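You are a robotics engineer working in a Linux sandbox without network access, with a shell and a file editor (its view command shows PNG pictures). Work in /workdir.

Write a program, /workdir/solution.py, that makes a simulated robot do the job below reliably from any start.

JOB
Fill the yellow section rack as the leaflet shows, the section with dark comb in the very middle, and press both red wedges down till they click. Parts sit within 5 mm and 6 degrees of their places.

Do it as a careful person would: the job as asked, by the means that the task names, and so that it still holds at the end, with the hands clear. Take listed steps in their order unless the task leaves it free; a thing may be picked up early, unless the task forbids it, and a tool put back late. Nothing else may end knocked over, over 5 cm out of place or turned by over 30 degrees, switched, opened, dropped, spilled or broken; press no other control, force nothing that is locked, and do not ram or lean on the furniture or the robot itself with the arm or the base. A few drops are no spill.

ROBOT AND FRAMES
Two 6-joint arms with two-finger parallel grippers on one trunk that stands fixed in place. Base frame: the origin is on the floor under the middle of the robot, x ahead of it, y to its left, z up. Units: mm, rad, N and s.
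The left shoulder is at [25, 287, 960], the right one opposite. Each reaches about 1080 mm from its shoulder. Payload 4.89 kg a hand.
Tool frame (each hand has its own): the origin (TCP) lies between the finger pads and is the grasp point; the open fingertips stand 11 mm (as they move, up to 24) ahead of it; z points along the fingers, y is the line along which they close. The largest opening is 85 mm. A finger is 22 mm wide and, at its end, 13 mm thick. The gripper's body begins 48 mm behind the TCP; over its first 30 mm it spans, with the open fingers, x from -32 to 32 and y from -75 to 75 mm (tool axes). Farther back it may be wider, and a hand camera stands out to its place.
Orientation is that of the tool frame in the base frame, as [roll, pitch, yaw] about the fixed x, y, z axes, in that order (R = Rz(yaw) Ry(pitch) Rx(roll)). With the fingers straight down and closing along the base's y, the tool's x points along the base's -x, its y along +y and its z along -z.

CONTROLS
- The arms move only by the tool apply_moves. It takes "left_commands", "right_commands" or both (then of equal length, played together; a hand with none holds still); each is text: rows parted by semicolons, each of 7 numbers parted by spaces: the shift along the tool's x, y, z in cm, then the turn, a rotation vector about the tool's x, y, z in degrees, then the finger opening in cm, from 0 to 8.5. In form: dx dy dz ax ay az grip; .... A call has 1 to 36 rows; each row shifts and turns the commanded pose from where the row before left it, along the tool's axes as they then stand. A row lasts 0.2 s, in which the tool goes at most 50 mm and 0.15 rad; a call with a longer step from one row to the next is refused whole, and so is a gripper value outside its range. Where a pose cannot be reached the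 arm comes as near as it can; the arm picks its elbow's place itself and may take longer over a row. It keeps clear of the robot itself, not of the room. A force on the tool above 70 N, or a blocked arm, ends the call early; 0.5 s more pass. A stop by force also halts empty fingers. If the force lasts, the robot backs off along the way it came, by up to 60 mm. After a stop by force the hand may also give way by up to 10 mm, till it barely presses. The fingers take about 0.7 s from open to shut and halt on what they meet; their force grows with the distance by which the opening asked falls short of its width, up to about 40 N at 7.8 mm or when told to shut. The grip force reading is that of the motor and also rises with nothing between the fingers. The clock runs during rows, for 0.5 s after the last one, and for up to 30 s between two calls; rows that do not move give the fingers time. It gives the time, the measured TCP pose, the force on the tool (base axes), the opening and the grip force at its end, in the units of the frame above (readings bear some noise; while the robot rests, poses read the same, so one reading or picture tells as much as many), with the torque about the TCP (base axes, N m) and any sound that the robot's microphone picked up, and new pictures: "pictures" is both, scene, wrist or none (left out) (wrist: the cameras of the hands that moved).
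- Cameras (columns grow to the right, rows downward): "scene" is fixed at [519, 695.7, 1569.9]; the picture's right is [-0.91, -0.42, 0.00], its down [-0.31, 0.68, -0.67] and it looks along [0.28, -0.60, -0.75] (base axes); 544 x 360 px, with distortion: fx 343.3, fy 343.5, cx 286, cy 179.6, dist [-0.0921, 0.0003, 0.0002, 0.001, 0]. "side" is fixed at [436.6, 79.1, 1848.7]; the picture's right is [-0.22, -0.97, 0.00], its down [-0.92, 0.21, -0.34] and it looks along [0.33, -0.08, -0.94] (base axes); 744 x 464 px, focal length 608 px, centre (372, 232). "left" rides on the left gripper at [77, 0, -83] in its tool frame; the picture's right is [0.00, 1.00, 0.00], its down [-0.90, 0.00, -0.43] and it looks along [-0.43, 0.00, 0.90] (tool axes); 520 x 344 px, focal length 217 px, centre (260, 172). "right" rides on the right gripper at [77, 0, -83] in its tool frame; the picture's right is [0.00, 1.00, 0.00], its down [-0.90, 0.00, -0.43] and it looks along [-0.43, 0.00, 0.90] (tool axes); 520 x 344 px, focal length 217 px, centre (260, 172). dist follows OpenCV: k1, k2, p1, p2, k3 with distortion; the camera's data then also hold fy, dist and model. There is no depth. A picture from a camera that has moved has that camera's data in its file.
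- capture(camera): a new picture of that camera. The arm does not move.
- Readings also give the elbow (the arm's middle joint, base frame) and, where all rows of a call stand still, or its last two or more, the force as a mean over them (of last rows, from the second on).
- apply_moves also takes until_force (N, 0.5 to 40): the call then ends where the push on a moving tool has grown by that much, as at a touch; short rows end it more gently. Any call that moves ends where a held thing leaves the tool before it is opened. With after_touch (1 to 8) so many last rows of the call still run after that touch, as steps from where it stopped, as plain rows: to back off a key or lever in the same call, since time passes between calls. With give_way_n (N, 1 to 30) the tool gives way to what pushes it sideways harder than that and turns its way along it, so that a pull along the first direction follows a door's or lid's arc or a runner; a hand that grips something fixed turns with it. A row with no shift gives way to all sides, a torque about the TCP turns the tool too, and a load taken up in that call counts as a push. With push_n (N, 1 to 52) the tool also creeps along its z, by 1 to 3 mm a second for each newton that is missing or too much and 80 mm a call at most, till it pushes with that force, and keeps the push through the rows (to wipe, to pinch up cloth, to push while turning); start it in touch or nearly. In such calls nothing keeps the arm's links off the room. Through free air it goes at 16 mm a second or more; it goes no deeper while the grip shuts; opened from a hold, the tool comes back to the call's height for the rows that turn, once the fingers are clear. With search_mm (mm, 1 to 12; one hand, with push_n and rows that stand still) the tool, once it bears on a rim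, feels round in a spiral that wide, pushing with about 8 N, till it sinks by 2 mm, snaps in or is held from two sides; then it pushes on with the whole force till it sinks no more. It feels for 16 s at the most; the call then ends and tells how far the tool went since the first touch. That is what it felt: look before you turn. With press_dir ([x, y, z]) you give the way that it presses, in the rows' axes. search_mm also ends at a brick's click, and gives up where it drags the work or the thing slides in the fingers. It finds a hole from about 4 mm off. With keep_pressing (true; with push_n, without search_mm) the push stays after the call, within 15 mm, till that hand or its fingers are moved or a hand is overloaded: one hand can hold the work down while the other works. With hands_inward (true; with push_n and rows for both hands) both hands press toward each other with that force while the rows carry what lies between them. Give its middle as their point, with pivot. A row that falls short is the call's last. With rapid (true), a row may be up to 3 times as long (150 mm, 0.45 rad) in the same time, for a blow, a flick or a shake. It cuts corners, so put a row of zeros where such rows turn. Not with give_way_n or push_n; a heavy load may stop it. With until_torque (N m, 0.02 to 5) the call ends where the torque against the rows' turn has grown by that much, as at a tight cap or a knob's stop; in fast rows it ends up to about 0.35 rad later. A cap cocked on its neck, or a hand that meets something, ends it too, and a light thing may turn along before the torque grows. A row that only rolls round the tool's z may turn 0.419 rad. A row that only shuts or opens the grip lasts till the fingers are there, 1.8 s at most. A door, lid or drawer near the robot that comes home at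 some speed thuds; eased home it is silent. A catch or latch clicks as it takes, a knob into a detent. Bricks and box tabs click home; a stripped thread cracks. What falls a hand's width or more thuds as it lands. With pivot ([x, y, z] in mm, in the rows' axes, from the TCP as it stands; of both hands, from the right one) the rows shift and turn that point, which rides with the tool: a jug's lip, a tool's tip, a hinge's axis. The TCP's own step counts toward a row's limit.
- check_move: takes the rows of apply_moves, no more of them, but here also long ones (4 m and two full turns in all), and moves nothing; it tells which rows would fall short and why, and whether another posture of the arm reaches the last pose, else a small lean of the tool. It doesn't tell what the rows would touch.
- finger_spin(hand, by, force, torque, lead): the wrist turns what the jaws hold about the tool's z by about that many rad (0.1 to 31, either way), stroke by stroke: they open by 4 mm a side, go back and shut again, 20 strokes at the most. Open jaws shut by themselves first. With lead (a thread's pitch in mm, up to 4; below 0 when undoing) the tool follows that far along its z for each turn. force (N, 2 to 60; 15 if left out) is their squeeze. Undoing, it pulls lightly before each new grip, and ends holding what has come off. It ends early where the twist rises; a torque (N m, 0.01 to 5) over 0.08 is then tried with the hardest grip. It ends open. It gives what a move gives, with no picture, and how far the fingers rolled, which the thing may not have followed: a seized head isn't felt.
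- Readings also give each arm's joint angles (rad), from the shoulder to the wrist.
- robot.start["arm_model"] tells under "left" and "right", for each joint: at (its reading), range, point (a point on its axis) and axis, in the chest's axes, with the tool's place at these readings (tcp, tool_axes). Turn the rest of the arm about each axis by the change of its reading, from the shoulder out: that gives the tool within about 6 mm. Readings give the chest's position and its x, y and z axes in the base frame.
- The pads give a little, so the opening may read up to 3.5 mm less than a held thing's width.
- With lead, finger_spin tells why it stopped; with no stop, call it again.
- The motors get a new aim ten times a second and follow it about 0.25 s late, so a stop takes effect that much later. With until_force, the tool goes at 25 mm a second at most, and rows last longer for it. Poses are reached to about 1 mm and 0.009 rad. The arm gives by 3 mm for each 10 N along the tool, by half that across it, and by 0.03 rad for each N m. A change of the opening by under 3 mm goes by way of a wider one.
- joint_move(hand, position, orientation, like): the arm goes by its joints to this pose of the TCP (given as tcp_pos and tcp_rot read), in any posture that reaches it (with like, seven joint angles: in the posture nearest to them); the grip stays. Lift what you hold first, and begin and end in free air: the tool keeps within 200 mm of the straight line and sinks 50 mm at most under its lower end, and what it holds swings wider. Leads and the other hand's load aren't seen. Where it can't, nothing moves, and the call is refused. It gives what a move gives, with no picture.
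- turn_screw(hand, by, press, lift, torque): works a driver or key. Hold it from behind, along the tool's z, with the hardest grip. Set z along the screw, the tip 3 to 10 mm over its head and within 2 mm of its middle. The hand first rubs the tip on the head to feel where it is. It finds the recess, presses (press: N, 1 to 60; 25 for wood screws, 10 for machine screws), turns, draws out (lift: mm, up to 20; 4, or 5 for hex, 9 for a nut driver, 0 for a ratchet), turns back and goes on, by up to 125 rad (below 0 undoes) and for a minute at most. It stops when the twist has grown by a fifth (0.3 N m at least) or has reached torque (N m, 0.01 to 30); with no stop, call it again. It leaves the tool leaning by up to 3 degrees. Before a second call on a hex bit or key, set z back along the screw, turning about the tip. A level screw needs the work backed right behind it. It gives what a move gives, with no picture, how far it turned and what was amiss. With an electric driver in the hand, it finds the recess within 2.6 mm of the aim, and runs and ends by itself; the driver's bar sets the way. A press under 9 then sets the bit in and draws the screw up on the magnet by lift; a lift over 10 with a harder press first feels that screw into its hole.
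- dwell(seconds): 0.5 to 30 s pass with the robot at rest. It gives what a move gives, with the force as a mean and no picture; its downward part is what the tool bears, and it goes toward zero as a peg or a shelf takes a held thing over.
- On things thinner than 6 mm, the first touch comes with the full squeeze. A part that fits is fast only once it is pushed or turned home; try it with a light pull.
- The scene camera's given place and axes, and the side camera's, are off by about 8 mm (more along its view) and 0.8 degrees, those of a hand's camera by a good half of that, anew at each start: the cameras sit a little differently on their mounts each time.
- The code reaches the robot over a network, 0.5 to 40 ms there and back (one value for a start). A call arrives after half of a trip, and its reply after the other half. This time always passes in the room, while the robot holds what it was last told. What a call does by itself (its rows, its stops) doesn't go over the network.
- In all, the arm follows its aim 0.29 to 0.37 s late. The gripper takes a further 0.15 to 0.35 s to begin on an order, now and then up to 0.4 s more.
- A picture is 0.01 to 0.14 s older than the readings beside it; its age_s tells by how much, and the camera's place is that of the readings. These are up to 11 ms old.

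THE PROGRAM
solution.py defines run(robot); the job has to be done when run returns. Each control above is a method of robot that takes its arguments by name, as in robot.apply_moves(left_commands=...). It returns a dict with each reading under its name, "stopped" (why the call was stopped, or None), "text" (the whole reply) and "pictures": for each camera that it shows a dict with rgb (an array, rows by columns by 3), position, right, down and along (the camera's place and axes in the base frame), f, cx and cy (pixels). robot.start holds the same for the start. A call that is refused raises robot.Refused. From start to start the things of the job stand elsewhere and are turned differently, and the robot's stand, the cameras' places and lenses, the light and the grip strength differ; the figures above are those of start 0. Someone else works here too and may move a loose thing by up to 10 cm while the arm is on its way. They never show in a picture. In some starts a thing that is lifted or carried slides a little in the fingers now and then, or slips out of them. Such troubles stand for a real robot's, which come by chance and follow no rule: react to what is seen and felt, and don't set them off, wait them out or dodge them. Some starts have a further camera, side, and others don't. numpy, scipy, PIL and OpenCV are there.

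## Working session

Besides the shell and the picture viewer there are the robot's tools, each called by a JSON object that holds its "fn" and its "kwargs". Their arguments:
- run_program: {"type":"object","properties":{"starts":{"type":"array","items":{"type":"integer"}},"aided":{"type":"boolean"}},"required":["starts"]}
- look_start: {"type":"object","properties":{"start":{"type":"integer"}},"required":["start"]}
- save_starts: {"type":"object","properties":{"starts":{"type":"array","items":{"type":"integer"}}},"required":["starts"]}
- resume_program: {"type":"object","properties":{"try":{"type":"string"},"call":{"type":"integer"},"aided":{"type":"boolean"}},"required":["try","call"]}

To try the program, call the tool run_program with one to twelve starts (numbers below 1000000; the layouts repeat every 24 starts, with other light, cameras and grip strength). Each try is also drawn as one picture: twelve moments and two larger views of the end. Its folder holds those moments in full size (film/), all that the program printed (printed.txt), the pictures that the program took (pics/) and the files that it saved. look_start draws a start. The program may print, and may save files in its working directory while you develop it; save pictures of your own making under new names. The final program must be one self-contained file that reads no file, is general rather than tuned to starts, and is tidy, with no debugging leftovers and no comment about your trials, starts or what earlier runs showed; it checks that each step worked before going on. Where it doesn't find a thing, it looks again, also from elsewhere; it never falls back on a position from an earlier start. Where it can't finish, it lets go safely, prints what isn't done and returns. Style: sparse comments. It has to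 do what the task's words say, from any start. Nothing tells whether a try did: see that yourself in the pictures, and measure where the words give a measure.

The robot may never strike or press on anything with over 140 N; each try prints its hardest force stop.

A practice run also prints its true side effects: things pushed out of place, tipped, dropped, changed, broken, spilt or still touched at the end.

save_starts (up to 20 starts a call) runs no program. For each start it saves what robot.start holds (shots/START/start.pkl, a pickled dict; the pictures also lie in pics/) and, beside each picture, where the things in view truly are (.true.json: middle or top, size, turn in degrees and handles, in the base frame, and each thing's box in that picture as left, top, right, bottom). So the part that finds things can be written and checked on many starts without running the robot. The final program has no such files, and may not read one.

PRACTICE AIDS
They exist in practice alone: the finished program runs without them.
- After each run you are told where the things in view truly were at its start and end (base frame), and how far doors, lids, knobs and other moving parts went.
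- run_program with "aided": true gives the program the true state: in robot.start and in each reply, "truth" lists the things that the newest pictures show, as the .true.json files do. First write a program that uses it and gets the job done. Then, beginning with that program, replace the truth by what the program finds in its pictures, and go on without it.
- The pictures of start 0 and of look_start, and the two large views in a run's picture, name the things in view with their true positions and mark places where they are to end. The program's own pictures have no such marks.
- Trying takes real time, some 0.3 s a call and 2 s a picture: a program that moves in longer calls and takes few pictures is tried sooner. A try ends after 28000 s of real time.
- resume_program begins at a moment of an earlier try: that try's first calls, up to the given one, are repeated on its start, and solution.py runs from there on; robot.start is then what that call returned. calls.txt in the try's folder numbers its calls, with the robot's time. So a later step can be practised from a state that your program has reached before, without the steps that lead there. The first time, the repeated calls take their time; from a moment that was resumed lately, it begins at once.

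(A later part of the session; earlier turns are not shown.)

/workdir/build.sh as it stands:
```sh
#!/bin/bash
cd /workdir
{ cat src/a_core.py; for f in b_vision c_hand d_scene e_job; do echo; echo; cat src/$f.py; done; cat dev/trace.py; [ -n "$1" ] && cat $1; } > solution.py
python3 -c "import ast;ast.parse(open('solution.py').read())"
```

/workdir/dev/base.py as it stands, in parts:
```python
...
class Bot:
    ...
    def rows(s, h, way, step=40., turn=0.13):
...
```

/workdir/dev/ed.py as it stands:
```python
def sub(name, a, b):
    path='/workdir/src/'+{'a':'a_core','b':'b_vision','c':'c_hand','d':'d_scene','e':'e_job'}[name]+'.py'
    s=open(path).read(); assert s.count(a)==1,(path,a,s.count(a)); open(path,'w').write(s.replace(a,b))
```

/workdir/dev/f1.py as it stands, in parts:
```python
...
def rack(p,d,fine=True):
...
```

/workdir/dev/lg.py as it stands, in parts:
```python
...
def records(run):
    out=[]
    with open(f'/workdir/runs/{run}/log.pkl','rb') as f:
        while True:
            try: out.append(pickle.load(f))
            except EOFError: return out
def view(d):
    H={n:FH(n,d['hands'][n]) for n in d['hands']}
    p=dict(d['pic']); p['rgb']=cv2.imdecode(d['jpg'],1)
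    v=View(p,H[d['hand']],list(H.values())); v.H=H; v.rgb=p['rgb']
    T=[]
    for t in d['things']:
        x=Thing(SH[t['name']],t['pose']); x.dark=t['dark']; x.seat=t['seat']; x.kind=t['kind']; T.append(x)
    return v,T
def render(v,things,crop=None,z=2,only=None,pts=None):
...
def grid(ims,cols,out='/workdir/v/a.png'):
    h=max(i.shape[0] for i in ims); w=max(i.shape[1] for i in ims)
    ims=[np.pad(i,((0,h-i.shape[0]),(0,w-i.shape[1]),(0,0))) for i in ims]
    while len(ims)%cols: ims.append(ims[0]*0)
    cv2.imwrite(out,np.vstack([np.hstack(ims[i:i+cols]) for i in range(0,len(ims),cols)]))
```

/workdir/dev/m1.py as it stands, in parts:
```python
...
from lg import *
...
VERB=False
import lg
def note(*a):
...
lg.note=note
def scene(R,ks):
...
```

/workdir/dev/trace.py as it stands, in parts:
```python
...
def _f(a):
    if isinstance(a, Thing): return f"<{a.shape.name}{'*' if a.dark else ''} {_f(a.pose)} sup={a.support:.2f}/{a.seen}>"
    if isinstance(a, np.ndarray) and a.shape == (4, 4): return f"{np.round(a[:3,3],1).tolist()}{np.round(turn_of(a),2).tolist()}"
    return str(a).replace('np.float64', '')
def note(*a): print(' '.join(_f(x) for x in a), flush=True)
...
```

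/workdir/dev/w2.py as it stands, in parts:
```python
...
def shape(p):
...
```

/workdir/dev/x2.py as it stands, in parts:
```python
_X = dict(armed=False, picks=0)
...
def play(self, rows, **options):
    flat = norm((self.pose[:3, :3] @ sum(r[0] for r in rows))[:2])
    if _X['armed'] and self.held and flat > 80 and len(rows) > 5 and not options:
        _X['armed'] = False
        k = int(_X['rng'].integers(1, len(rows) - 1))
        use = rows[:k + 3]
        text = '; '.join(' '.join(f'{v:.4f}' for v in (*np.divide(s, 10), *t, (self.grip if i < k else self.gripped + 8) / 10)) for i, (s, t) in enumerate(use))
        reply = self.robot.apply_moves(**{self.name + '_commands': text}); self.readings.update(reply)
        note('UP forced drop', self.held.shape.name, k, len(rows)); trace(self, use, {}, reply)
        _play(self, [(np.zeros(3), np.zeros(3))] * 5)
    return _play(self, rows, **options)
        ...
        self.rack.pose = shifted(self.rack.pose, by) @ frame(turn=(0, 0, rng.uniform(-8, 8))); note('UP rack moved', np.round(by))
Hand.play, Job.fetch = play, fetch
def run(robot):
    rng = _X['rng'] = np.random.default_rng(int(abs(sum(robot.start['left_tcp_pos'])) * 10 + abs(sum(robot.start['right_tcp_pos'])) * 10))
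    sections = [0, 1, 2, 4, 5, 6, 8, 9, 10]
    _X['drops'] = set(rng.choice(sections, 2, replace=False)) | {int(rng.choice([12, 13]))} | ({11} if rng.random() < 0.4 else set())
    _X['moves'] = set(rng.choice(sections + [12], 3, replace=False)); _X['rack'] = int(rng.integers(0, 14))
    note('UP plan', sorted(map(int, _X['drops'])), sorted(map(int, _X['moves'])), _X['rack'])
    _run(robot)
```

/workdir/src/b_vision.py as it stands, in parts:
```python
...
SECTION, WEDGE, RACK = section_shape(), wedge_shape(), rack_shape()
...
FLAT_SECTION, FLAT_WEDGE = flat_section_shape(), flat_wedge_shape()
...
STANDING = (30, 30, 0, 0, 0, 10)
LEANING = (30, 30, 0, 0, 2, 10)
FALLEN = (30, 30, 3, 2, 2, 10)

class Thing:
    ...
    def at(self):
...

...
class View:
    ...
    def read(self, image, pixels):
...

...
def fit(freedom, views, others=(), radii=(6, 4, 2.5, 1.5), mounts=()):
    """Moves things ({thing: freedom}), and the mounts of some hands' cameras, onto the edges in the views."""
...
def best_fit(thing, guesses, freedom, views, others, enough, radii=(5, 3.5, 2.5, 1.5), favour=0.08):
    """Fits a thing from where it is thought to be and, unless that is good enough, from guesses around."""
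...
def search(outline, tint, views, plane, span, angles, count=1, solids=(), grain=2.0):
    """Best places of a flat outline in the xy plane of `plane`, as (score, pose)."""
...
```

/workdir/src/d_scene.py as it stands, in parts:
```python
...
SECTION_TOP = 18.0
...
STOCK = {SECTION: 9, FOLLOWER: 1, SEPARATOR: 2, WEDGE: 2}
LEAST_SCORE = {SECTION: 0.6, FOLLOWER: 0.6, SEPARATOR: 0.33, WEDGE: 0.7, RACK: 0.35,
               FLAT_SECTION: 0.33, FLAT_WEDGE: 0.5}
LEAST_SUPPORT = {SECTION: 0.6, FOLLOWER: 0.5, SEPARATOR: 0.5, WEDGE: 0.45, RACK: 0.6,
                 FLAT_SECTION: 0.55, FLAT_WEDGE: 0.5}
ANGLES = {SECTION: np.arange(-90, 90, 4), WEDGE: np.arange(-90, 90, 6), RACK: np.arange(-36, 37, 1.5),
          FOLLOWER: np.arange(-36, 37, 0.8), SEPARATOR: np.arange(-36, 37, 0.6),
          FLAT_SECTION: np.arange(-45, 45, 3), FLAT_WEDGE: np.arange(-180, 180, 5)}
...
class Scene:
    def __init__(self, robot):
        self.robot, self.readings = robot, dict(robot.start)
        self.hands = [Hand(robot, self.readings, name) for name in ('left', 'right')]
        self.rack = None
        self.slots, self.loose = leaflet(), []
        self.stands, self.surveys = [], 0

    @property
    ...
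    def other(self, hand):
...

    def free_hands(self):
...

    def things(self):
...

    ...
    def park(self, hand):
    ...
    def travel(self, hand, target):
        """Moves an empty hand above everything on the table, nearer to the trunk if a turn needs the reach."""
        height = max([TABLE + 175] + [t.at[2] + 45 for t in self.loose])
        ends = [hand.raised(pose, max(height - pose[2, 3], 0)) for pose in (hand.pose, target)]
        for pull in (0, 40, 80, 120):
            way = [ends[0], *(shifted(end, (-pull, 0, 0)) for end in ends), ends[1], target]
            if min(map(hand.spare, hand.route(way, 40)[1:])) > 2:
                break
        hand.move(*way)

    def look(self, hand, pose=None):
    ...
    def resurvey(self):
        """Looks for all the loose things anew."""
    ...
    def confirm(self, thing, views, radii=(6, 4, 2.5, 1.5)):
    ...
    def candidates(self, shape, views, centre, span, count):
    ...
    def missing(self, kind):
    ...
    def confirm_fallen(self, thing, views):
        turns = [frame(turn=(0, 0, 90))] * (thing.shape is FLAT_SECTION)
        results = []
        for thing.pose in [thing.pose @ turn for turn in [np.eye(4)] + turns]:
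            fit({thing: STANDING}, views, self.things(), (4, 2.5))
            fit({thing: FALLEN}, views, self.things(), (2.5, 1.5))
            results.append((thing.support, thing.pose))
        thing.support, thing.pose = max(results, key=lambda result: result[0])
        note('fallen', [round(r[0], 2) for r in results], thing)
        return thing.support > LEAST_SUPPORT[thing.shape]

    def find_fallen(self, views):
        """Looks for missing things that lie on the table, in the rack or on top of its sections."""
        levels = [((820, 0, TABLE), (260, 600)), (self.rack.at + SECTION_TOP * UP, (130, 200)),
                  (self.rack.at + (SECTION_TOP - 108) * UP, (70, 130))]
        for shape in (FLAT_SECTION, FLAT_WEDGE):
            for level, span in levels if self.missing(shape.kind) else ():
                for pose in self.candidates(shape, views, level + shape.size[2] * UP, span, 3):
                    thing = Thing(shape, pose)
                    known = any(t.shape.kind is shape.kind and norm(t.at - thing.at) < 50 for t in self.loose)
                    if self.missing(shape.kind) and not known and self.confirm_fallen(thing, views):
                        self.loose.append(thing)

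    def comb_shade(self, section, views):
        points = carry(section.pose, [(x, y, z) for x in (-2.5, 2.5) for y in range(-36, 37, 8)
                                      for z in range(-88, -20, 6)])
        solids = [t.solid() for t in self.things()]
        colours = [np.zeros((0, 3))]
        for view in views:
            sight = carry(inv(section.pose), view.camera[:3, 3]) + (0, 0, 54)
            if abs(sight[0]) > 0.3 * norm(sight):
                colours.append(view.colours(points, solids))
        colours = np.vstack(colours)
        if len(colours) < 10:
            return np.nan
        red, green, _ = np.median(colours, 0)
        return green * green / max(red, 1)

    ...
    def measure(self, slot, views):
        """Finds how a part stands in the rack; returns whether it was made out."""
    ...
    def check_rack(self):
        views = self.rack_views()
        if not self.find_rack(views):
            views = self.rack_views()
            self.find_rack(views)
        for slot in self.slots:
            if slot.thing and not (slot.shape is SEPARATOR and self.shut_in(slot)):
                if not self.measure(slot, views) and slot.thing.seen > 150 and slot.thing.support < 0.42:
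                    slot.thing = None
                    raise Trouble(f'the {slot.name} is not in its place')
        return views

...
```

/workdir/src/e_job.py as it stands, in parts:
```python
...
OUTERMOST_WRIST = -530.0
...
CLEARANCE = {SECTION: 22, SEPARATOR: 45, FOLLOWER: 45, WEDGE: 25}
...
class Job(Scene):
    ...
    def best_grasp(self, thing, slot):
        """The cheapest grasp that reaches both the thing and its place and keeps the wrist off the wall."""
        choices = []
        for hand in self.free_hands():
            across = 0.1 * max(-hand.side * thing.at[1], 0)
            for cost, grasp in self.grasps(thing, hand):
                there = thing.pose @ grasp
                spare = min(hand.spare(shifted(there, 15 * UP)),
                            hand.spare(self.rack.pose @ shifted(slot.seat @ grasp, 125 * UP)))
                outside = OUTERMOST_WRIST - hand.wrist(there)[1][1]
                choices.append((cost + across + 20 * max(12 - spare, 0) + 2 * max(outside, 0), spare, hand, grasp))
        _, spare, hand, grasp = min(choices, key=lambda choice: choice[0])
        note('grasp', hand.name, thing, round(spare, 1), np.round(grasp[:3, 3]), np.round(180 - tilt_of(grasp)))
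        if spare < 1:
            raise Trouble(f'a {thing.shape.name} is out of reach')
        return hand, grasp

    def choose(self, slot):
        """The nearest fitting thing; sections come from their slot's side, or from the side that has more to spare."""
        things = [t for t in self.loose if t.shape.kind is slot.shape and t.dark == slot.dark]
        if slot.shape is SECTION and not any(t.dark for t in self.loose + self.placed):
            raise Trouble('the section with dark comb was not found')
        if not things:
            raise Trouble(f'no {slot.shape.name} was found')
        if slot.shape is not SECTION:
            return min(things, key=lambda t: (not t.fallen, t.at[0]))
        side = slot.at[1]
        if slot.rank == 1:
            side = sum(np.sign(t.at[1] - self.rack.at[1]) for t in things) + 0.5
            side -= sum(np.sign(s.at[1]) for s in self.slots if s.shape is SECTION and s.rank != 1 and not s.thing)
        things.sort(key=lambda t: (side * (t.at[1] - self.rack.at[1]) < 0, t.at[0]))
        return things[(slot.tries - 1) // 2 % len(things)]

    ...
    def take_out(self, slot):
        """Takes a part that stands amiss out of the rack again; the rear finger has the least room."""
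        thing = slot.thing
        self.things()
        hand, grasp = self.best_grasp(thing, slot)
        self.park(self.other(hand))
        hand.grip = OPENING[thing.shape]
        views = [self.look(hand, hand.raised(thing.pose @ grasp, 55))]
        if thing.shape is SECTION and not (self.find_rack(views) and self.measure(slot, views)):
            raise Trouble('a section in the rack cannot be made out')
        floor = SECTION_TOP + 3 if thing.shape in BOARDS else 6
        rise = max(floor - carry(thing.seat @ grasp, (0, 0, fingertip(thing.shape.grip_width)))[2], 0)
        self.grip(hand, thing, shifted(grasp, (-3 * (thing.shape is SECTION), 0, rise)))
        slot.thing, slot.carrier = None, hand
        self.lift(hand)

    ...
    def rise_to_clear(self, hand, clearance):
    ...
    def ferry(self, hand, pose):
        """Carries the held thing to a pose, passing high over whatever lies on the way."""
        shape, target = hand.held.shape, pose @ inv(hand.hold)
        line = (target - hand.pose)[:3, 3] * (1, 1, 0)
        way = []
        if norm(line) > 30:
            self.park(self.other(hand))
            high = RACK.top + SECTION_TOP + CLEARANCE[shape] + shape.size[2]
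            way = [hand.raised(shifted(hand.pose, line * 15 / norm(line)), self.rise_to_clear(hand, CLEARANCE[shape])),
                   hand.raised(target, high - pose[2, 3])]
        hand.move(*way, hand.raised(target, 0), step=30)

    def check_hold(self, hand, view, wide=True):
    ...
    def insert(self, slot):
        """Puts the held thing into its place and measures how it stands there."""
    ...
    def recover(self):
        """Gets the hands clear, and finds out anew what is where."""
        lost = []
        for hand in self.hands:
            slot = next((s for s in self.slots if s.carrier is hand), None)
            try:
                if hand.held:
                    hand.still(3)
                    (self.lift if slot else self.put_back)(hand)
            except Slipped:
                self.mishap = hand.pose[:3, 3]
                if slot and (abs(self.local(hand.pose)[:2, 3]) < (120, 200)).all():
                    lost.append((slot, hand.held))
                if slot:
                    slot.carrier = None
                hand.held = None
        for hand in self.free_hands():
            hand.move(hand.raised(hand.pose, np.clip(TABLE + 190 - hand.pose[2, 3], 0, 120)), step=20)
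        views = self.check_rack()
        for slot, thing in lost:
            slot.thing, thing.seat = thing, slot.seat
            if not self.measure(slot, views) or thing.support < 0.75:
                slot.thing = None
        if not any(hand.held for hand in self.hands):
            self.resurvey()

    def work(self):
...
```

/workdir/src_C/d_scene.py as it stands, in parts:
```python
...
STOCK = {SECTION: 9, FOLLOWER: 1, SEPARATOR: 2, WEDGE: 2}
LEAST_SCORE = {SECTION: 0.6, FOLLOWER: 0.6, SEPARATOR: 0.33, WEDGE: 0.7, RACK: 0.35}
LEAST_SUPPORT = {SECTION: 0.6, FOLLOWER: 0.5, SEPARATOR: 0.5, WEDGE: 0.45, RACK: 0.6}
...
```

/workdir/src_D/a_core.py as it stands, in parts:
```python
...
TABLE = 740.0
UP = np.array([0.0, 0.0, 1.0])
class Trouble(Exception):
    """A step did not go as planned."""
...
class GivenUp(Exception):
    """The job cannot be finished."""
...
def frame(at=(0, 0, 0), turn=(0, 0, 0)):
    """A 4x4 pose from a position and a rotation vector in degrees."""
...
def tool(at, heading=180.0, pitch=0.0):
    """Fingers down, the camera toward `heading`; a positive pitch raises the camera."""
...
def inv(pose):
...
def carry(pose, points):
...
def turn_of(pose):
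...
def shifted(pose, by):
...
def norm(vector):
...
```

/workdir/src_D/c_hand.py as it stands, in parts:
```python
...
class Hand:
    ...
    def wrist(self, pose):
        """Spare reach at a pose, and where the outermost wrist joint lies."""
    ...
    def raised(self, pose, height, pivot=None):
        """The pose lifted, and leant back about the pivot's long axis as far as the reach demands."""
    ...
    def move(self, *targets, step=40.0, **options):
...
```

```bash
cd /workdir/dev; cat > aft.py <<'E'
"""aft.py RUNGLOB offset: the n-th picture after each drop"""
from lg import *
import re
ims=[]
for f in sorted(glob.glob(f'/workdir/runs/{sys.argv[1]}/printed.txt')):
    run=f.split('/')[-2]; L=open(f).read().split('\n'); R=None
    for i,l in enumerate(L):
        if l.startswith('UP forced') and re.search(sys.argv[3] if len(sys.argv)>3 else '',l):
            R=R or records(run)
            k=next(int(re.search(r'picture (\d+)',x).group(1)) for x in L[i:] if 'picture' in x)+int(sys.argv[2])
            v,T=view(R[k-1]); a=render(v,T,z=1,only=[])[:260]
            cv2.putText(a,f"{run[4:]} {k} {l[15:]}",(4,14),0,0.5,(0,255,255),1); ims.append(a)
grid(ims,3)
E
python3 aft.py '024_*' 3
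```

```text
(no output)
```

View /workdir/v/a.png

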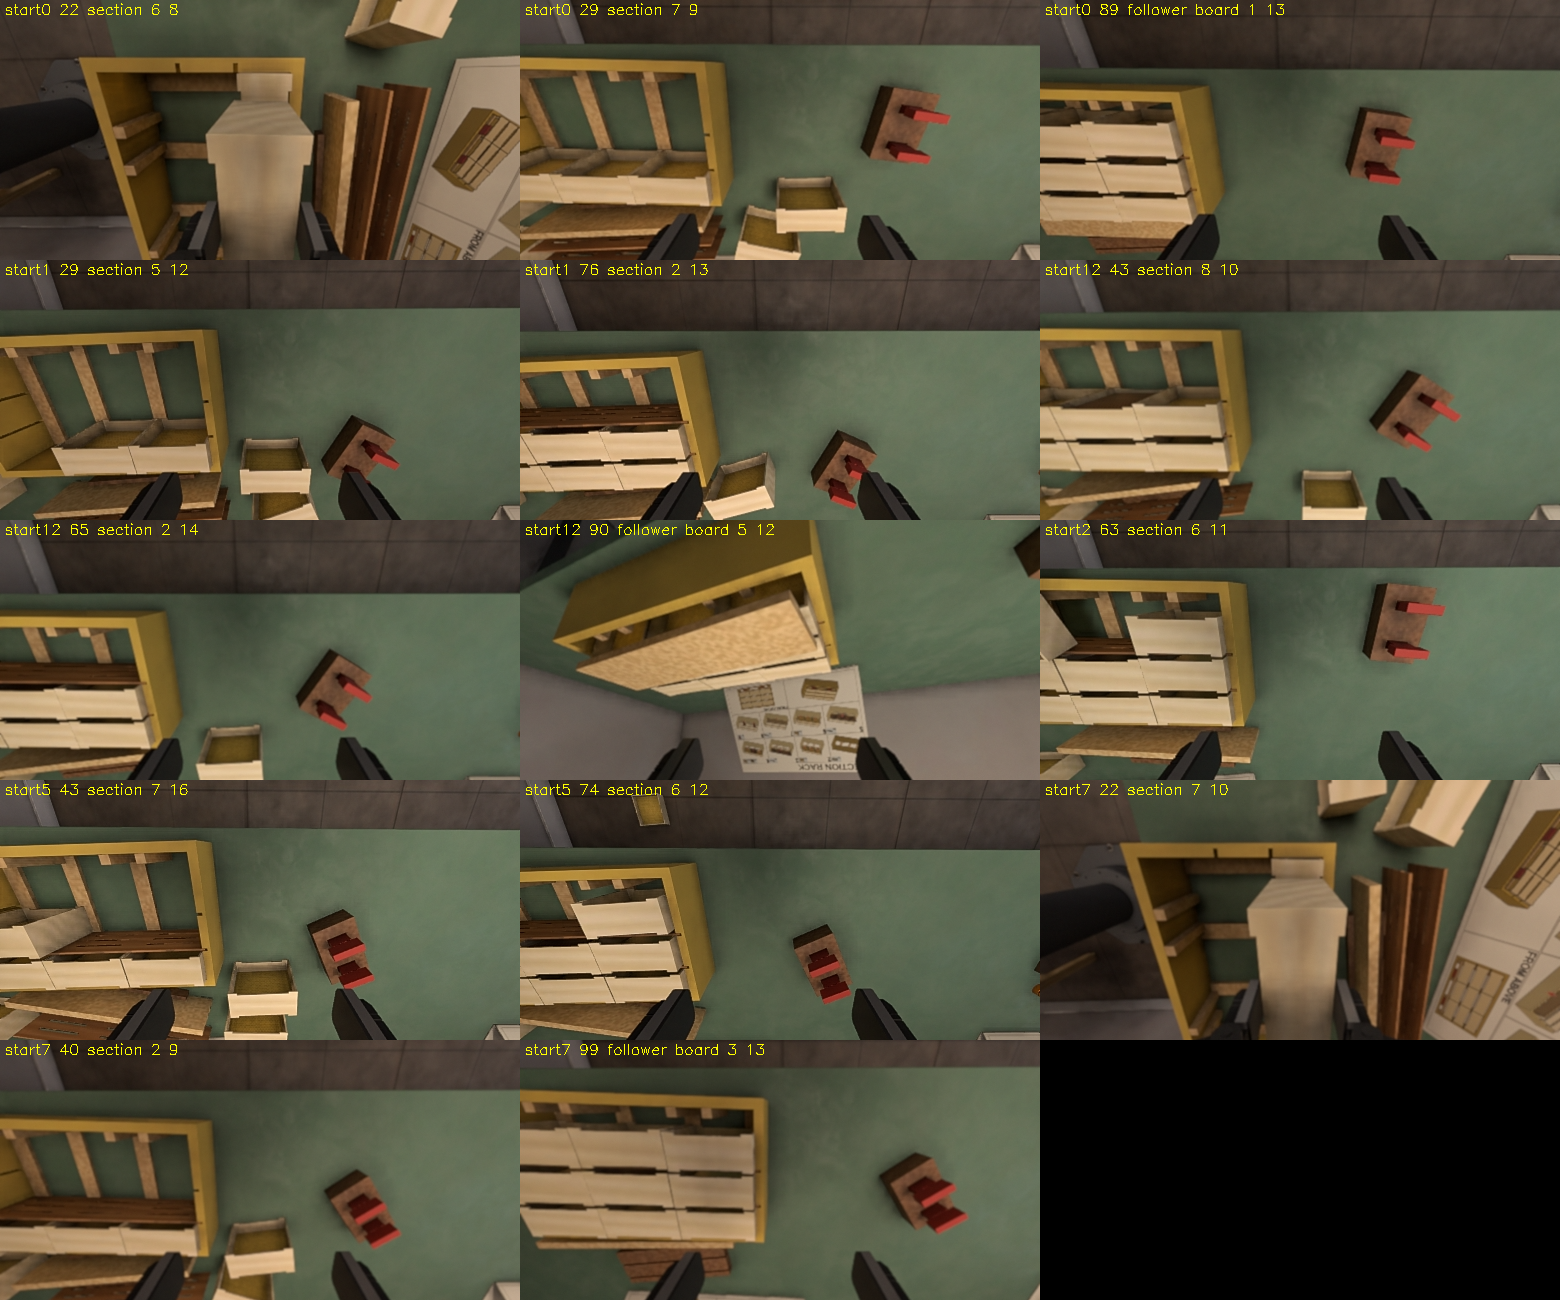

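```bash
cd /workdir/dev; cat > pk.py <<'E'
from lg import *
ims=[]
for run,ks in eval(sys.argv[1]):
    R=records(run)
    for k in ks:
        v,T=view(R[k-1]); v.rgb=np.clip(255*(v.rgb/255.)**.8,0,255).astype(np.uint8); a=render(v,T,z=1,only=[]); cv2.putText(a,f"{run[4:]} {k}",(4,14),0,0.5,(0,255,255),1); ims.append(a)
grid(ims,3)
E
python3 pk.py "[('024_start0',[91,92,97]),('024_start7',[101,102,107]),('024_start2',[60,62,70])]"
```

```text
(no output)
```

View /workdir/v/a.png

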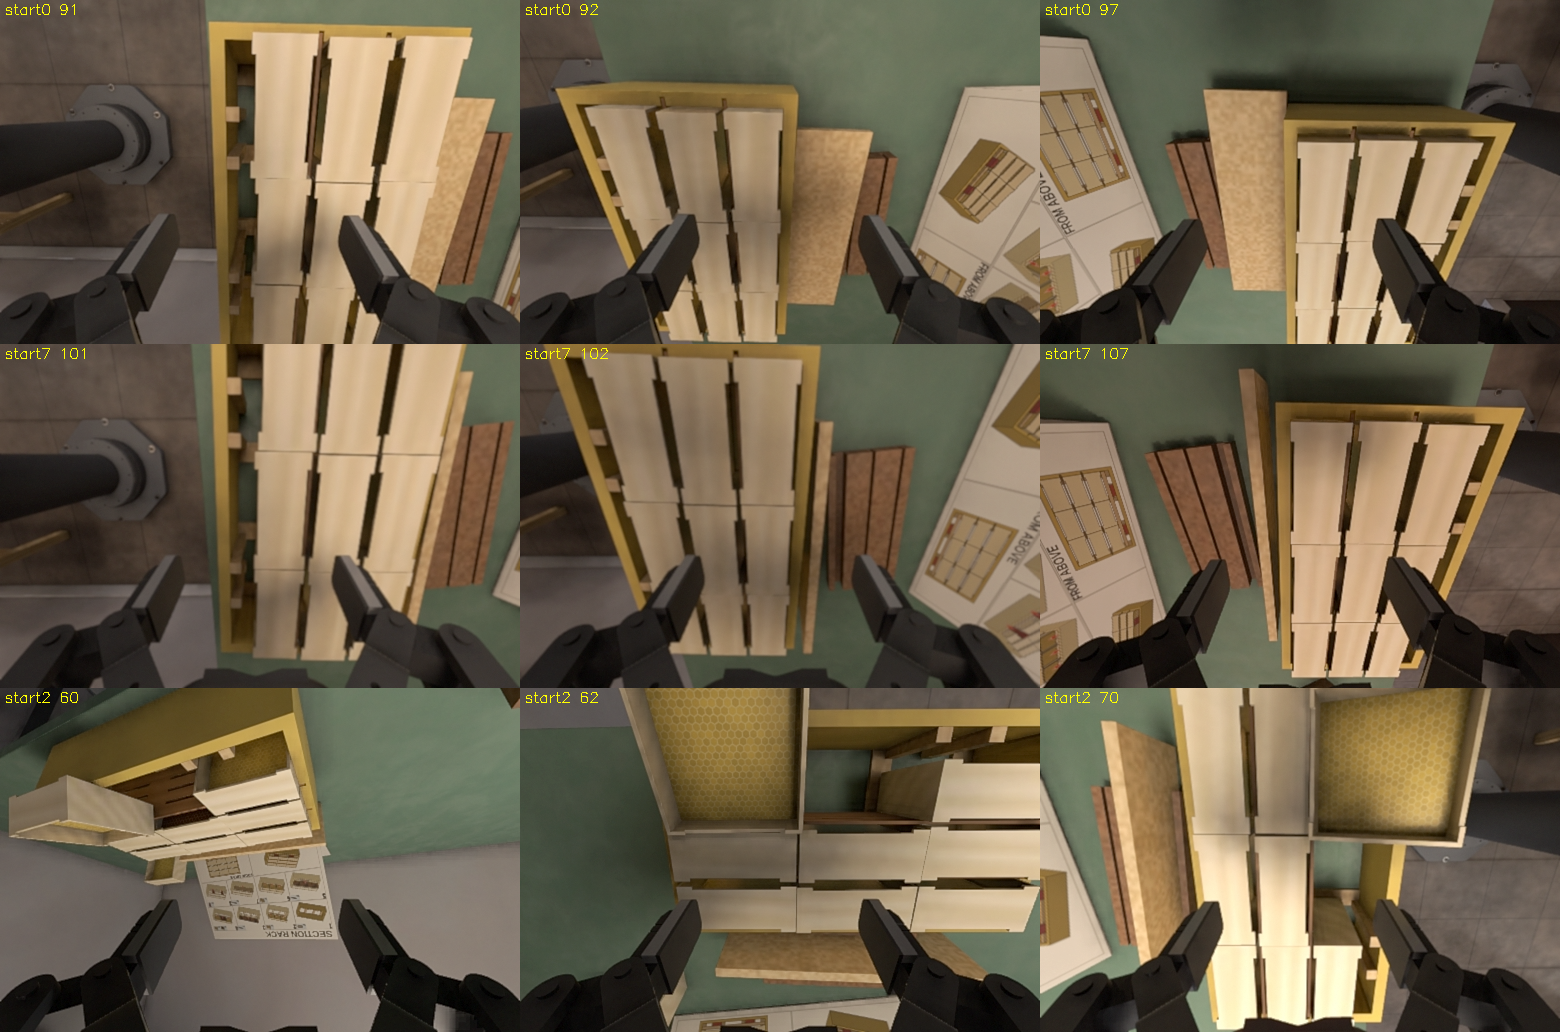

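```bash
cd /workdir/dev; cat > _r.py <<'E'
from ed import sub
sub('d','''                if not self.measure(slot, views) and slot.thing.seen > 150 and slot.thing.support < 0.42:
                    slot.thing = None
                    raise Trouble(f'the {slot.name} is not in its place')
''','''                self.measure(slot, views)
''')
sub('e','''self.measure(slot, views)):
            self.check_rack()
''','''self.measure(slot, views)):
            self.check_rack()
            if thing.seen > 150 and thing.support < 0.42:
                slot.thing = None
                raise Trouble(f'the {slot.name} did not stay in its place')
''')
sub('b','FALLEN = (30, 30, 3, 2, 2, 10)','FALLEN = (30, 30, 8, 6, 6, 10)')
sub('d','''        turns = [frame(turn=(0, 0, 90))] * (thing.shape is FLAT_SECTION)
        results = []
        for thing.pose in [thing.pose @ turn for turn in [np.eye(4)] + turns]:
            fit({thing: STANDING}, views, self.things(), (4, 2.5))
            fit({thing: FALLEN}, views, self.things(), (2.5, 1.5))
            results.append((thing.support, thing.pose))
        thing.support, thing.pose = max(results, key=lambda result: result[0])
        note('fallen', [round(r[0], 2) for r in results], thing)
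        return thing.support > LEAST_SUPPORT[thing.shape]
''','''        others = self.things()
        fit({thing: STANDING}, views, others, (4, 2.5))
        tilts = [frame(turn=(x, y, 0)) for x, y in ((12, 0), (-12, 0), (0, 12), (0, -12))]
        best_fit(thing, tilts, FALLEN, views, others, 0.6, (7, 5, 4, 2.5, 1.5), favour=0)
        if thing.shape is FLAT_SECTION:
            best_fit(thing, [frame(turn=(0, 0, 90))], FALLEN, views, others, 1, (2.5, 1.5), favour=0)
        note('fallen', thing)
        return thing.support > LEAST_SUPPORT[thing.shape]
''')
sub('d','''        """Looks for missing things that lie on the table, in the rack or on top of its sections."""
        levels = [((820, 0, TABLE), (260, 600)), (self.rack.at + SECTION_TOP * UP, (130, 200)),
                  (self.rack.at + (SECTION_TOP - 108) * UP, (70, 130))]
''','''        """Looks for missing things that lie on the table, or at some height in or on the rack."""
        levels = [((820, 0, TABLE), (260, 600))]
        levels += [(self.rack.at + (SECTION_TOP - depth) * UP, (130, 220)) for depth in range(0, 109, 18)]
''')
sub('d','''    def comb_shade(self''','''    def find_on_top(self):
        """Looks from high up for a missing section that stands on the rack's sections."""
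        self.loose = [t for t in self.loose if t.at[2] < RACK.top + 100]
        if any(hand.held for hand in self.hands) or not self.missing(SECTION):
            return False
        hand, right = self.hands
        self.park(right)
        hand.grip = 85
        views = [self.look(hand, hand.raised(self.rack.pose @ tool((0, y, 220), 180, 8), 0)) for y in (90, -90)]
        for pose in self.candidates(SECTION, views, self.rack.at + (SECTION_TOP + 108) * UP, (110, 190), 2):
            section = Thing(SECTION, pose)
            if self.confirm(section, views):
                section.dark = not any(t.dark for t in self.loose + self.placed)
                self.loose.append(section)
                return True
        return False

    def comb_shade(self''')
sub('d','''        height = max([TABLE + 175] + [t.at[2] + 45 for t in self.loose])
''','''        height = max([TABLE + (275 if self.wary else 175)] + [t.at[2] + 45 for t in self.loose])
''')
sub('d','''        self.stands, self.surveys = [], 0
''','''        self.stands, self.surveys, self.wary = [], 0, False
''')
sub('e','''        for hand in self.free_hands():
            hand.move(hand.raised(hand.pose, np.clip(TABLE + 190 - hand.pose[2, 3], 0, 120)), step=20)
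        views = self.check_rack()
''','''        for hand in self.free_hands():
            hand.move(hand.raised(hand.pose, np.clip(TABLE + 190 - hand.pose[2, 3], 0, 120)), step=20)
        self.wary = True
        found, self.wary = self.find_on_top(), False
        if found:
            return
        views = self.check_rack()
''')
sub('e','''        if not any(hand.held for hand in self.hands):
            self.resurvey()
''','''        for _ in range(0 if any(hand.held for hand in self.hands) else 3):
            self.resurvey()
            if not any(map(self.missing, STOCK)):
                break
''')
sub('e','''        things.sort(key=lambda t: (side * (t.at[1] - self.rack.at[1]) < 0, t.at[0]))
''','''        things.sort(key=lambda t: (-t.at[2], side * (t.at[1] - self.rack.at[1]) < 0, t.at[0]))
''')
E
python3 _r.py
cat > f4.py <<'E'
from m1 import *
import m1
m1.VERB=True
run=sys.argv[1]; R=records(run); a=int(sys.argv[2])
s,V=scene(R,range(a,a+10)); T=view(R[a+9+int(sys.argv[3]) if len(sys.argv)>3 else a+10])[1]
s.loose=[t for t in T if t.kind=='loose']; t0=time.time()
print({k.name:s.missing(k) for k in STOCK})
s.find_fallen(V); print(time.time()-t0)
for t in s.loose:
    if t.fallen: print(t.shape.name,t.at.round(),turn_of(t.pose).round(),t.support)
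grid([render(v,s.things(),z=1,only=[t for t in s.loose if t.fallen]) for v in (V[2],V[5],V[7])],3)
E
python3 f4.py 024_start2 63
```

```text
confirm 10
{'section': 2, 'follower board': 0, 'separator': 0, 'wedge': 0}
candidates fallen section [0.21, 0.18, 0.16]
candidates fallen section [0.28, 0.28, 0.22]
candidates fallen section [0.28, 0.27, 0.22]
candidates fallen section [0.24, 0.22, 0.19]
candidates fallen section [0.26, 0.21, 0.21]
candidates fallen section [0.2, 0.2, 0.19]
candidates fallen section [0.21, 0.18, 0.16]
candidates fallen section [0.15, 0.15, 0.14]
11.972931385040283
```

```bash
cd /workdir/dev; cat > f5.py <<'E'
from m1 import *
import m1
run=sys.argv[1]; R=records(run); a=int(sys.argv[2])
s,V=scene(R,range(a,a+10)); s.loose=[t for t in view(R[a+9])[1] if t.kind=='loose']
shape=FLAT_SECTION; C=[]
for d in range(0,109,18):
    C+=search(shape.outline,shape.tint,V,frame(s.rack.at+(18-d+47)*UP),(130,220),ANGLES[shape],2,grain=1.5)
C.sort(key=lambda c:-c[0]); m1.VERB=True; ts=[]
for sc,p in C[:5]:
    t=Thing(shape,p); t0=time.time(); s.confirm_fallen(t,V); print(round(sc,2),p[:3,3].round(),'->',t.at.round(),turn_of(t.pose).round(),round(t.support,2),t.seen,round(time.time()-t0,1)); ts.append(t)
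t=max(ts,key=lambda t:t.support)
grid([render(v,s.things()+[t],z=1,only=[t]) for v in (V[2],V[5],V[7])],3)
E
python3 f5.py 024_start2 63 | sed 's/np.float64//g'
```

```text
  fits [(0.19), (0.18), (0.2), (0.19), (0.18)] 728 [-0.  -0.1 -0.3]
  fits [(0.21), (0.17)] 731 [-0.   0.  -0.6]
fallen
0.28 [621. 144. 903.] -> [622. 143. 902.] [-13.  -0.  -2.] 0.21 731 2.5
  fits [(0.23), (0.2), (0.15), (0.21), (0.17)] 926 [ 0.5 -0.1  2.5]
  fits [(0.23), (0.24)] 842 [ 0.1 -0.3  0.2]
fallen
0.28 [653. 165. 903.] -> [653. 165. 906.] [ 4.  3. 90.] 0.24 842 2.5
  fits [(0.28), (0.3), (0.29), (0.24), (0.36)] 1162 [-1.6  1.6 -4.8]
  fits [(0.37), (0.37)] 1262 [-0.1  0.2 -0.7]
fallen
0.28 [ 747. -108.  885.] -> [ 746. -106.  880.] [-4. -8. 89.] 0.37 1262 2.8
  fits [(0.48), (0.36), (0.35), (0.92)] 1006 [ 2.1  2.  -6.8]
  fits [(0.92), (0.67)] 1006 [ 0. -0.  0.]
fallen
0.27 [642. -89. 885.] -> [645. -87. 878.] [ 0. 16. -0.] 0.92 1006 2.3
  fits [(0.31), (0.24), (0.27), (0.19), (0.24)] 829 [-1.  -0.3 -0.4]
  fits [(0.31), (0.33)] 806 [ 0.4 -0.3  0.7]
fallen
0.26 [650. 142. 849.] -> [648. 142. 849.] [-9.  1. 90.] 0.33 806 2.8
```

```bash
cd /workdir/dev; cat > _r.py <<'E'
from ed import sub
sub('d','''        levels = [((820, 0, TABLE), (260, 600))]
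        levels += [(self.rack.at + (SECTION_TOP - depth) * UP, (130, 220)) for depth in range(0, 109, 18)]
        for shape in (FLAT_SECTION, FLAT_WEDGE):
            for level, span in levels if self.missing(shape.kind) else ():
                for pose in self.candidates(shape, views, level + shape.size[2] * UP, span, 3):
                    thing = Thing(shape, pose)
                    known = any(t.shape.kind is shape.kind and norm(t.at - thing.at) < 50 for t in self.loose)
                    if self.missing(shape.kind) and not known and self.confirm_fallen(thing, views):
                        self.loose.append(thing)
''','''        levels = [((820, 0, TABLE + height), (260, 600)) for height in (0, 20)]
        levels += [(self.rack.at + (SECTION_TOP - depth) * UP, (130, 220)) for depth in range(0, 109, 18)]
        for shape in filter(lambda shape: self.missing(shape.kind), (FLAT_SECTION, FLAT_WEDGE)):
            places = [place for level, span in levels for place in
                      search(shape.outline, shape.tint, views, frame(level + shape.size[2] * UP), span, ANGLES[shape], 3)]
            for score, pose in sorted(places, key=lambda place: -place[0])[:12]:
                thing = Thing(shape, pose)
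                known = any(t.shape.kind is shape.kind and norm(t.at - thing.at) < 50 for t in self.loose)
                note('candidate', round(score, 2), pose)
                if self.missing(shape.kind) and not known and self.confirm_fallen(thing, views):
                    self.loose.append(thing)
''')
sub('d','''WEDGE: 0.7, RACK: 0.35,
               FLAT_SECTION: 0.33, FLAT_WEDGE: 0.5}''','''WEDGE: 0.7, RACK: 0.35}''')
sub('e','''        things.sort(key=lambda t: (-t.at[2], side * (t.at[1] - self.rack.at[1]) < 0, t.at[0]))
''','''        x, y, _ = carry(self.rack.pose, (slot.at[0], 0, 0))
        things.sort(key=lambda t: (-t.at[2], side * (t.at[1] - y) < 0, abs(t.at[0] - x)))
''')
sub('e','''        """Carries the held thing to a pose, passing high over whatever lies on the way."""
        shape, target = hand.held.shape, pose @ inv(hand.hold)
        line = (target - hand.pose)[:3, 3] * (1, 1, 0)
        way = []
        if norm(line) > 30:
            self.park(self.other(hand))
            high = RACK.top + SECTION_TOP + CLEARANCE[shape] + shape.size[2]
            way = [hand.raised(shifted(hand.pose, line * 15 / norm(line)), self.rise_to_clear(hand, CLEARANCE[shape])),
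                   hand.raised(target, high - pose[2, 3])]
        hand.move(*way, hand.raised(target, 0), step=30)
''','''        """Carries the held thing to a pose, high over whatever lies on the way; a section enters along its row."""
        shape, target = hand.held.shape, pose @ inv(hand.hold)
        way = []
        if norm((target - hand.pose)[:2, 3]) > 30:
            self.park(self.other(hand))
            high = RACK.top + SECTION_TOP + CLEARANCE[shape] + shape.size[2]
            way = [hand.raised(target, high - pose[2, 3])]
            aside = carry(inv(pose), (hand.pose @ hand.hold)[:3, 3])[1]
            corner = hand.raised(shifted(target, aside * pose[:3, 1]), high - pose[2, 3])
            if shape is SECTION and abs(aside) > 100 and hand.wrist(corner)[1][1] > OUTERMOST_WRIST:
                way.insert(0, corner)
            line = (way[0] - hand.pose)[:3, 3] * (1, 1, 0)
            start = shifted(hand.pose, line * 15 / max(norm(line), 30))
            way.insert(0, hand.raised(start, self.rise_to_clear(hand, CLEARANCE[shape])))
        hand.move(*way, hand.raised(target, 0), step=30)
''')
E
python3 _r.py; python3 f4.py 024_start2 63 | sed 's/np.float64//g' | grep -v fits | tail -22
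python3 - <<'E'
s=open('/workdir/dev/x2.py').read()
s=s.replace("use = rows[:k + 3]","use = rows[:k + 4] + [(np.zeros(3), np.zeros(3))] * 2")
s=s.replace("k = int(_X['rng'].integers(1, len(rows) - 1))","k = int(_X['rng'].integers(0, len(rows) - 3))")
s=s.replace("_X['drops'] = set(rng.choice(sections, 2, replace=False)) | {int(rng.choice([12, 13]))} | ({11} if rng.random() < 0.4 else set())","_X['drops'] = set(rng.choice(sections, 4, replace=False)) | {12, 13}")
s=s.replace("_X['moves'] = set(rng.choice(sections + [12], 3, replace=False)); _X['rack'] = int(rng.integers(0, 14))","_X['moves'] = {12}; _X['rack'] = 12")
s=s.replace("Hand.play, Job.fetch = play, fetch","""_recover = Job.recover
def recover(self):
    _recover(self)
    if any(map(self.missing, STOCK)) and not any(h.held for h in self.hands): raise GivenUp('UP lost')
Hand.play, Job.fetch, Job.recover = play, fetch, recover""")
open('/workdir/dev/x2.py','w').write(s)
E
cd ..; ./build.sh dev/x2.py
```

```text
candidate 0.24 [ 767.5 -108.4  885. ]
fallen
candidate 0.23 [ 793.5 -112.4  903. ]
fallen
candidate 0.21 [669.5 141.6 849. ]
fallen
candidate 0.21 [821.5 149.6 885. ]
fallen
candidate 0.21 [679.5 149.6 867. ]
fallen
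candidate 0.2 [819.5 147.6 903. ]
fallen
candidate 0.19 [1065.6 -148.4  787. ]
fallen
candidate 0.19 [813.5 -72.4 831. ]
fallen
candidate 0.19 [647.6 127.6 807. ]
fallen
candidate 0.19 [ 943.6 -272.4  807. ]
fallen
41.07708477973938
fallen section [645. -87. 878.] [ 0. 16. -0.] 0.9165009940357853
```

```bash
cd /workdir; ls; cat build.sh; wc -l src/*.py; cat dev/x2.py; cat dev/trace.py
```

```text
build.sh
dev
ov.py
pics
runs
shots
solution.py
src
src_B
src_C
src_D
start0
v
#!/bin/bash
cd /workdir
{ cat src/a_core.py; for f in b_vision c_hand d_scene e_job; do echo; echo; cat src/$f.py; done; cat dev/trace.py; [ -n "$1" ] && cat $1; } > solution.py
python3 -c "import ast;ast.parse(open('solution.py').read())"
   90 src/a_core.py
  299 src/b_vision.py
  144 src/c_hand.py
  401 src/d_scene.py
  627 src/e_job.py
 1561 total

_X = dict(armed=False, picks=0)
_play, _fetch, _run = Hand.play, Job.fetch, run
def play(self, rows, **options):
    flat = norm((self.pose[:3, :3] @ sum(r[0] for r in rows))[:2])
    if _X['armed'] and self.held and flat > 80 and len(rows) > 5 and not options:
        _X['armed'] = False
        k = int(_X['rng'].integers(0, len(rows) - 3))
        use = rows[:k + 4] + [(np.zeros(3), np.zeros(3))] * 2
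        text = '; '.join(' '.join(f'{v:.4f}' for v in (*np.divide(s, 10), *t, (self.grip if i < k else self.gripped + 8) / 10)) for i, (s, t) in enumerate(use))
        reply = self.robot.apply_moves(**{self.name + '_commands': text}); self.readings.update(reply)
        note('UP forced drop', self.held.shape.name, k, len(rows)); trace(self, use, {}, reply)
        _play(self, [(np.zeros(3), np.zeros(3))] * 5)
    return _play(self, rows, **options)
def fetch(self, slot):
    rng = _X['rng']; index = self.slots.index(slot)
    if slot.tries == 1 and index in _X['moves']:
        t = self.choose(slot); pose = t.pose
        for _ in range(200):
            a = rng.uniform(0, 6.28); t.pose = shifted(pose, rng.uniform(40, 100) * np.array([np.cos(a), np.sin(a), 0])) @ frame(turn=(0, 0, rng.uniform(-20, 20)))
            if self.vacant(t) and 620 < t.at[0] < 970 and -440 < t.at[1] < 520: break
        note('UP moved', t.shape.name, np.round(t.at - pose[:3, 3]))
    _fetch(self, slot)
    if slot.tries == 1 and index in _X['drops']:
        _X['armed'] = True
    if slot.tries == 1 and index == _X['rack']:
        a = rng.uniform(0, 6.28); by = rng.uniform(30, 90) * np.array([0.5 * np.cos(a), np.sin(a), 0])
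        self.rack.pose = shifted(self.rack.pose, by) @ frame(turn=(0, 0, rng.uniform(-8, 8))); note('UP rack moved', np.round(by))
_recover = Job.recover
def recover(self):
    _recover(self)
    if any(map(self.missing, STOCK)) and not any(h.held for h in self.hands): raise GivenUp('UP lost')
Hand.play, Job.fetch, Job.recover = play, fetch, recover
def run(robot):
    rng = _X['rng'] = np.random.default_rng(int(abs(sum(robot.start['left_tcp_pos'])) * 10 + abs(sum(robot.start['right_tcp_pos'])) * 10))
    sections = [0, 1, 2, 4, 5, 6, 8, 9, 10]
    _X['drops'] = set(rng.choice(sections, 4, replace=False)) | {12, 13}
    _X['moves'] = {12}; _X['rack'] = 12
    note('UP plan', sorted(map(int, _X['drops'])), sorted(map(int, _X['moves'])), _X['rack'])
    _run(robot)
import pickle, os
def _f(a):
    if isinstance(a, Thing): return f"<{a.shape.name}{'*' if a.dark else ''} {_f(a.pose)} sup={a.support:.2f}/{a.seen}>"
    if isinstance(a, np.ndarray) and a.shape == (4, 4): return f"{np.round(a[:3,3],1).tolist()}{np.round(turn_of(a),2).tolist()}"
    return str(a).replace('np.float64', '')
def note(*a): print(' '.join(_f(x) for x in a), flush=True)
def trace(hand, rows, options, reply):
    p = hand.pose; n = hand.name; _S['calls'] += 1
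    extra = {k: v for k, v in reply.items() if 'sound' in k or 'heard' in k}
    print(f"   [{_S['calls']} {n[0]} t={reply['clock']:.1f} n={len(rows)} {options.get('until_force') or ''} p={np.round(p[:3,3],1).tolist()} r={np.round(turn_of(p @ inv(HOME)),2).tolist()} F={reply[n+'_ft_force']} M={reply[n+'_moment']} w={hand.opening} g={reply[n+"_grasp_force"]} {(reply['stopped'] or '')[:100]} {extra or ''}]", flush=True)
_S = dict(calls=0, n=0)
def record(scene, hand, picture):
    _S['calls'] += 1; _S['n'] += 1
    print(f"   [{_S['calls']} picture {_S['n']} {hand.name}]")
    T = scene.things() if scene.rack else []
    d = dict(pic={k: v for k, v in picture.items() if k != 'rgb'}, jpg=cv2.imencode('.png', picture['rgb'])[1], hand=hand.name, call=_S['calls'],
             hands={h.name: dict(pose=h.pose, opening=h.opening, mount=h.mount, bias=h.bias, grip=h.grip, base=h.base, hold=h.hold, held=T.index(h.held) if h.held else None) for h in scene.hands},
             things=[dict(name=t.shape.name, pose=t.pose, dark=t.dark, seat=t.seat, kind='placed' if t in scene.placed else 'loose' if t in scene.loose else '') for t in T])
    with open('log.pkl', 'ab') as f: pickle.dump(d, f)
```

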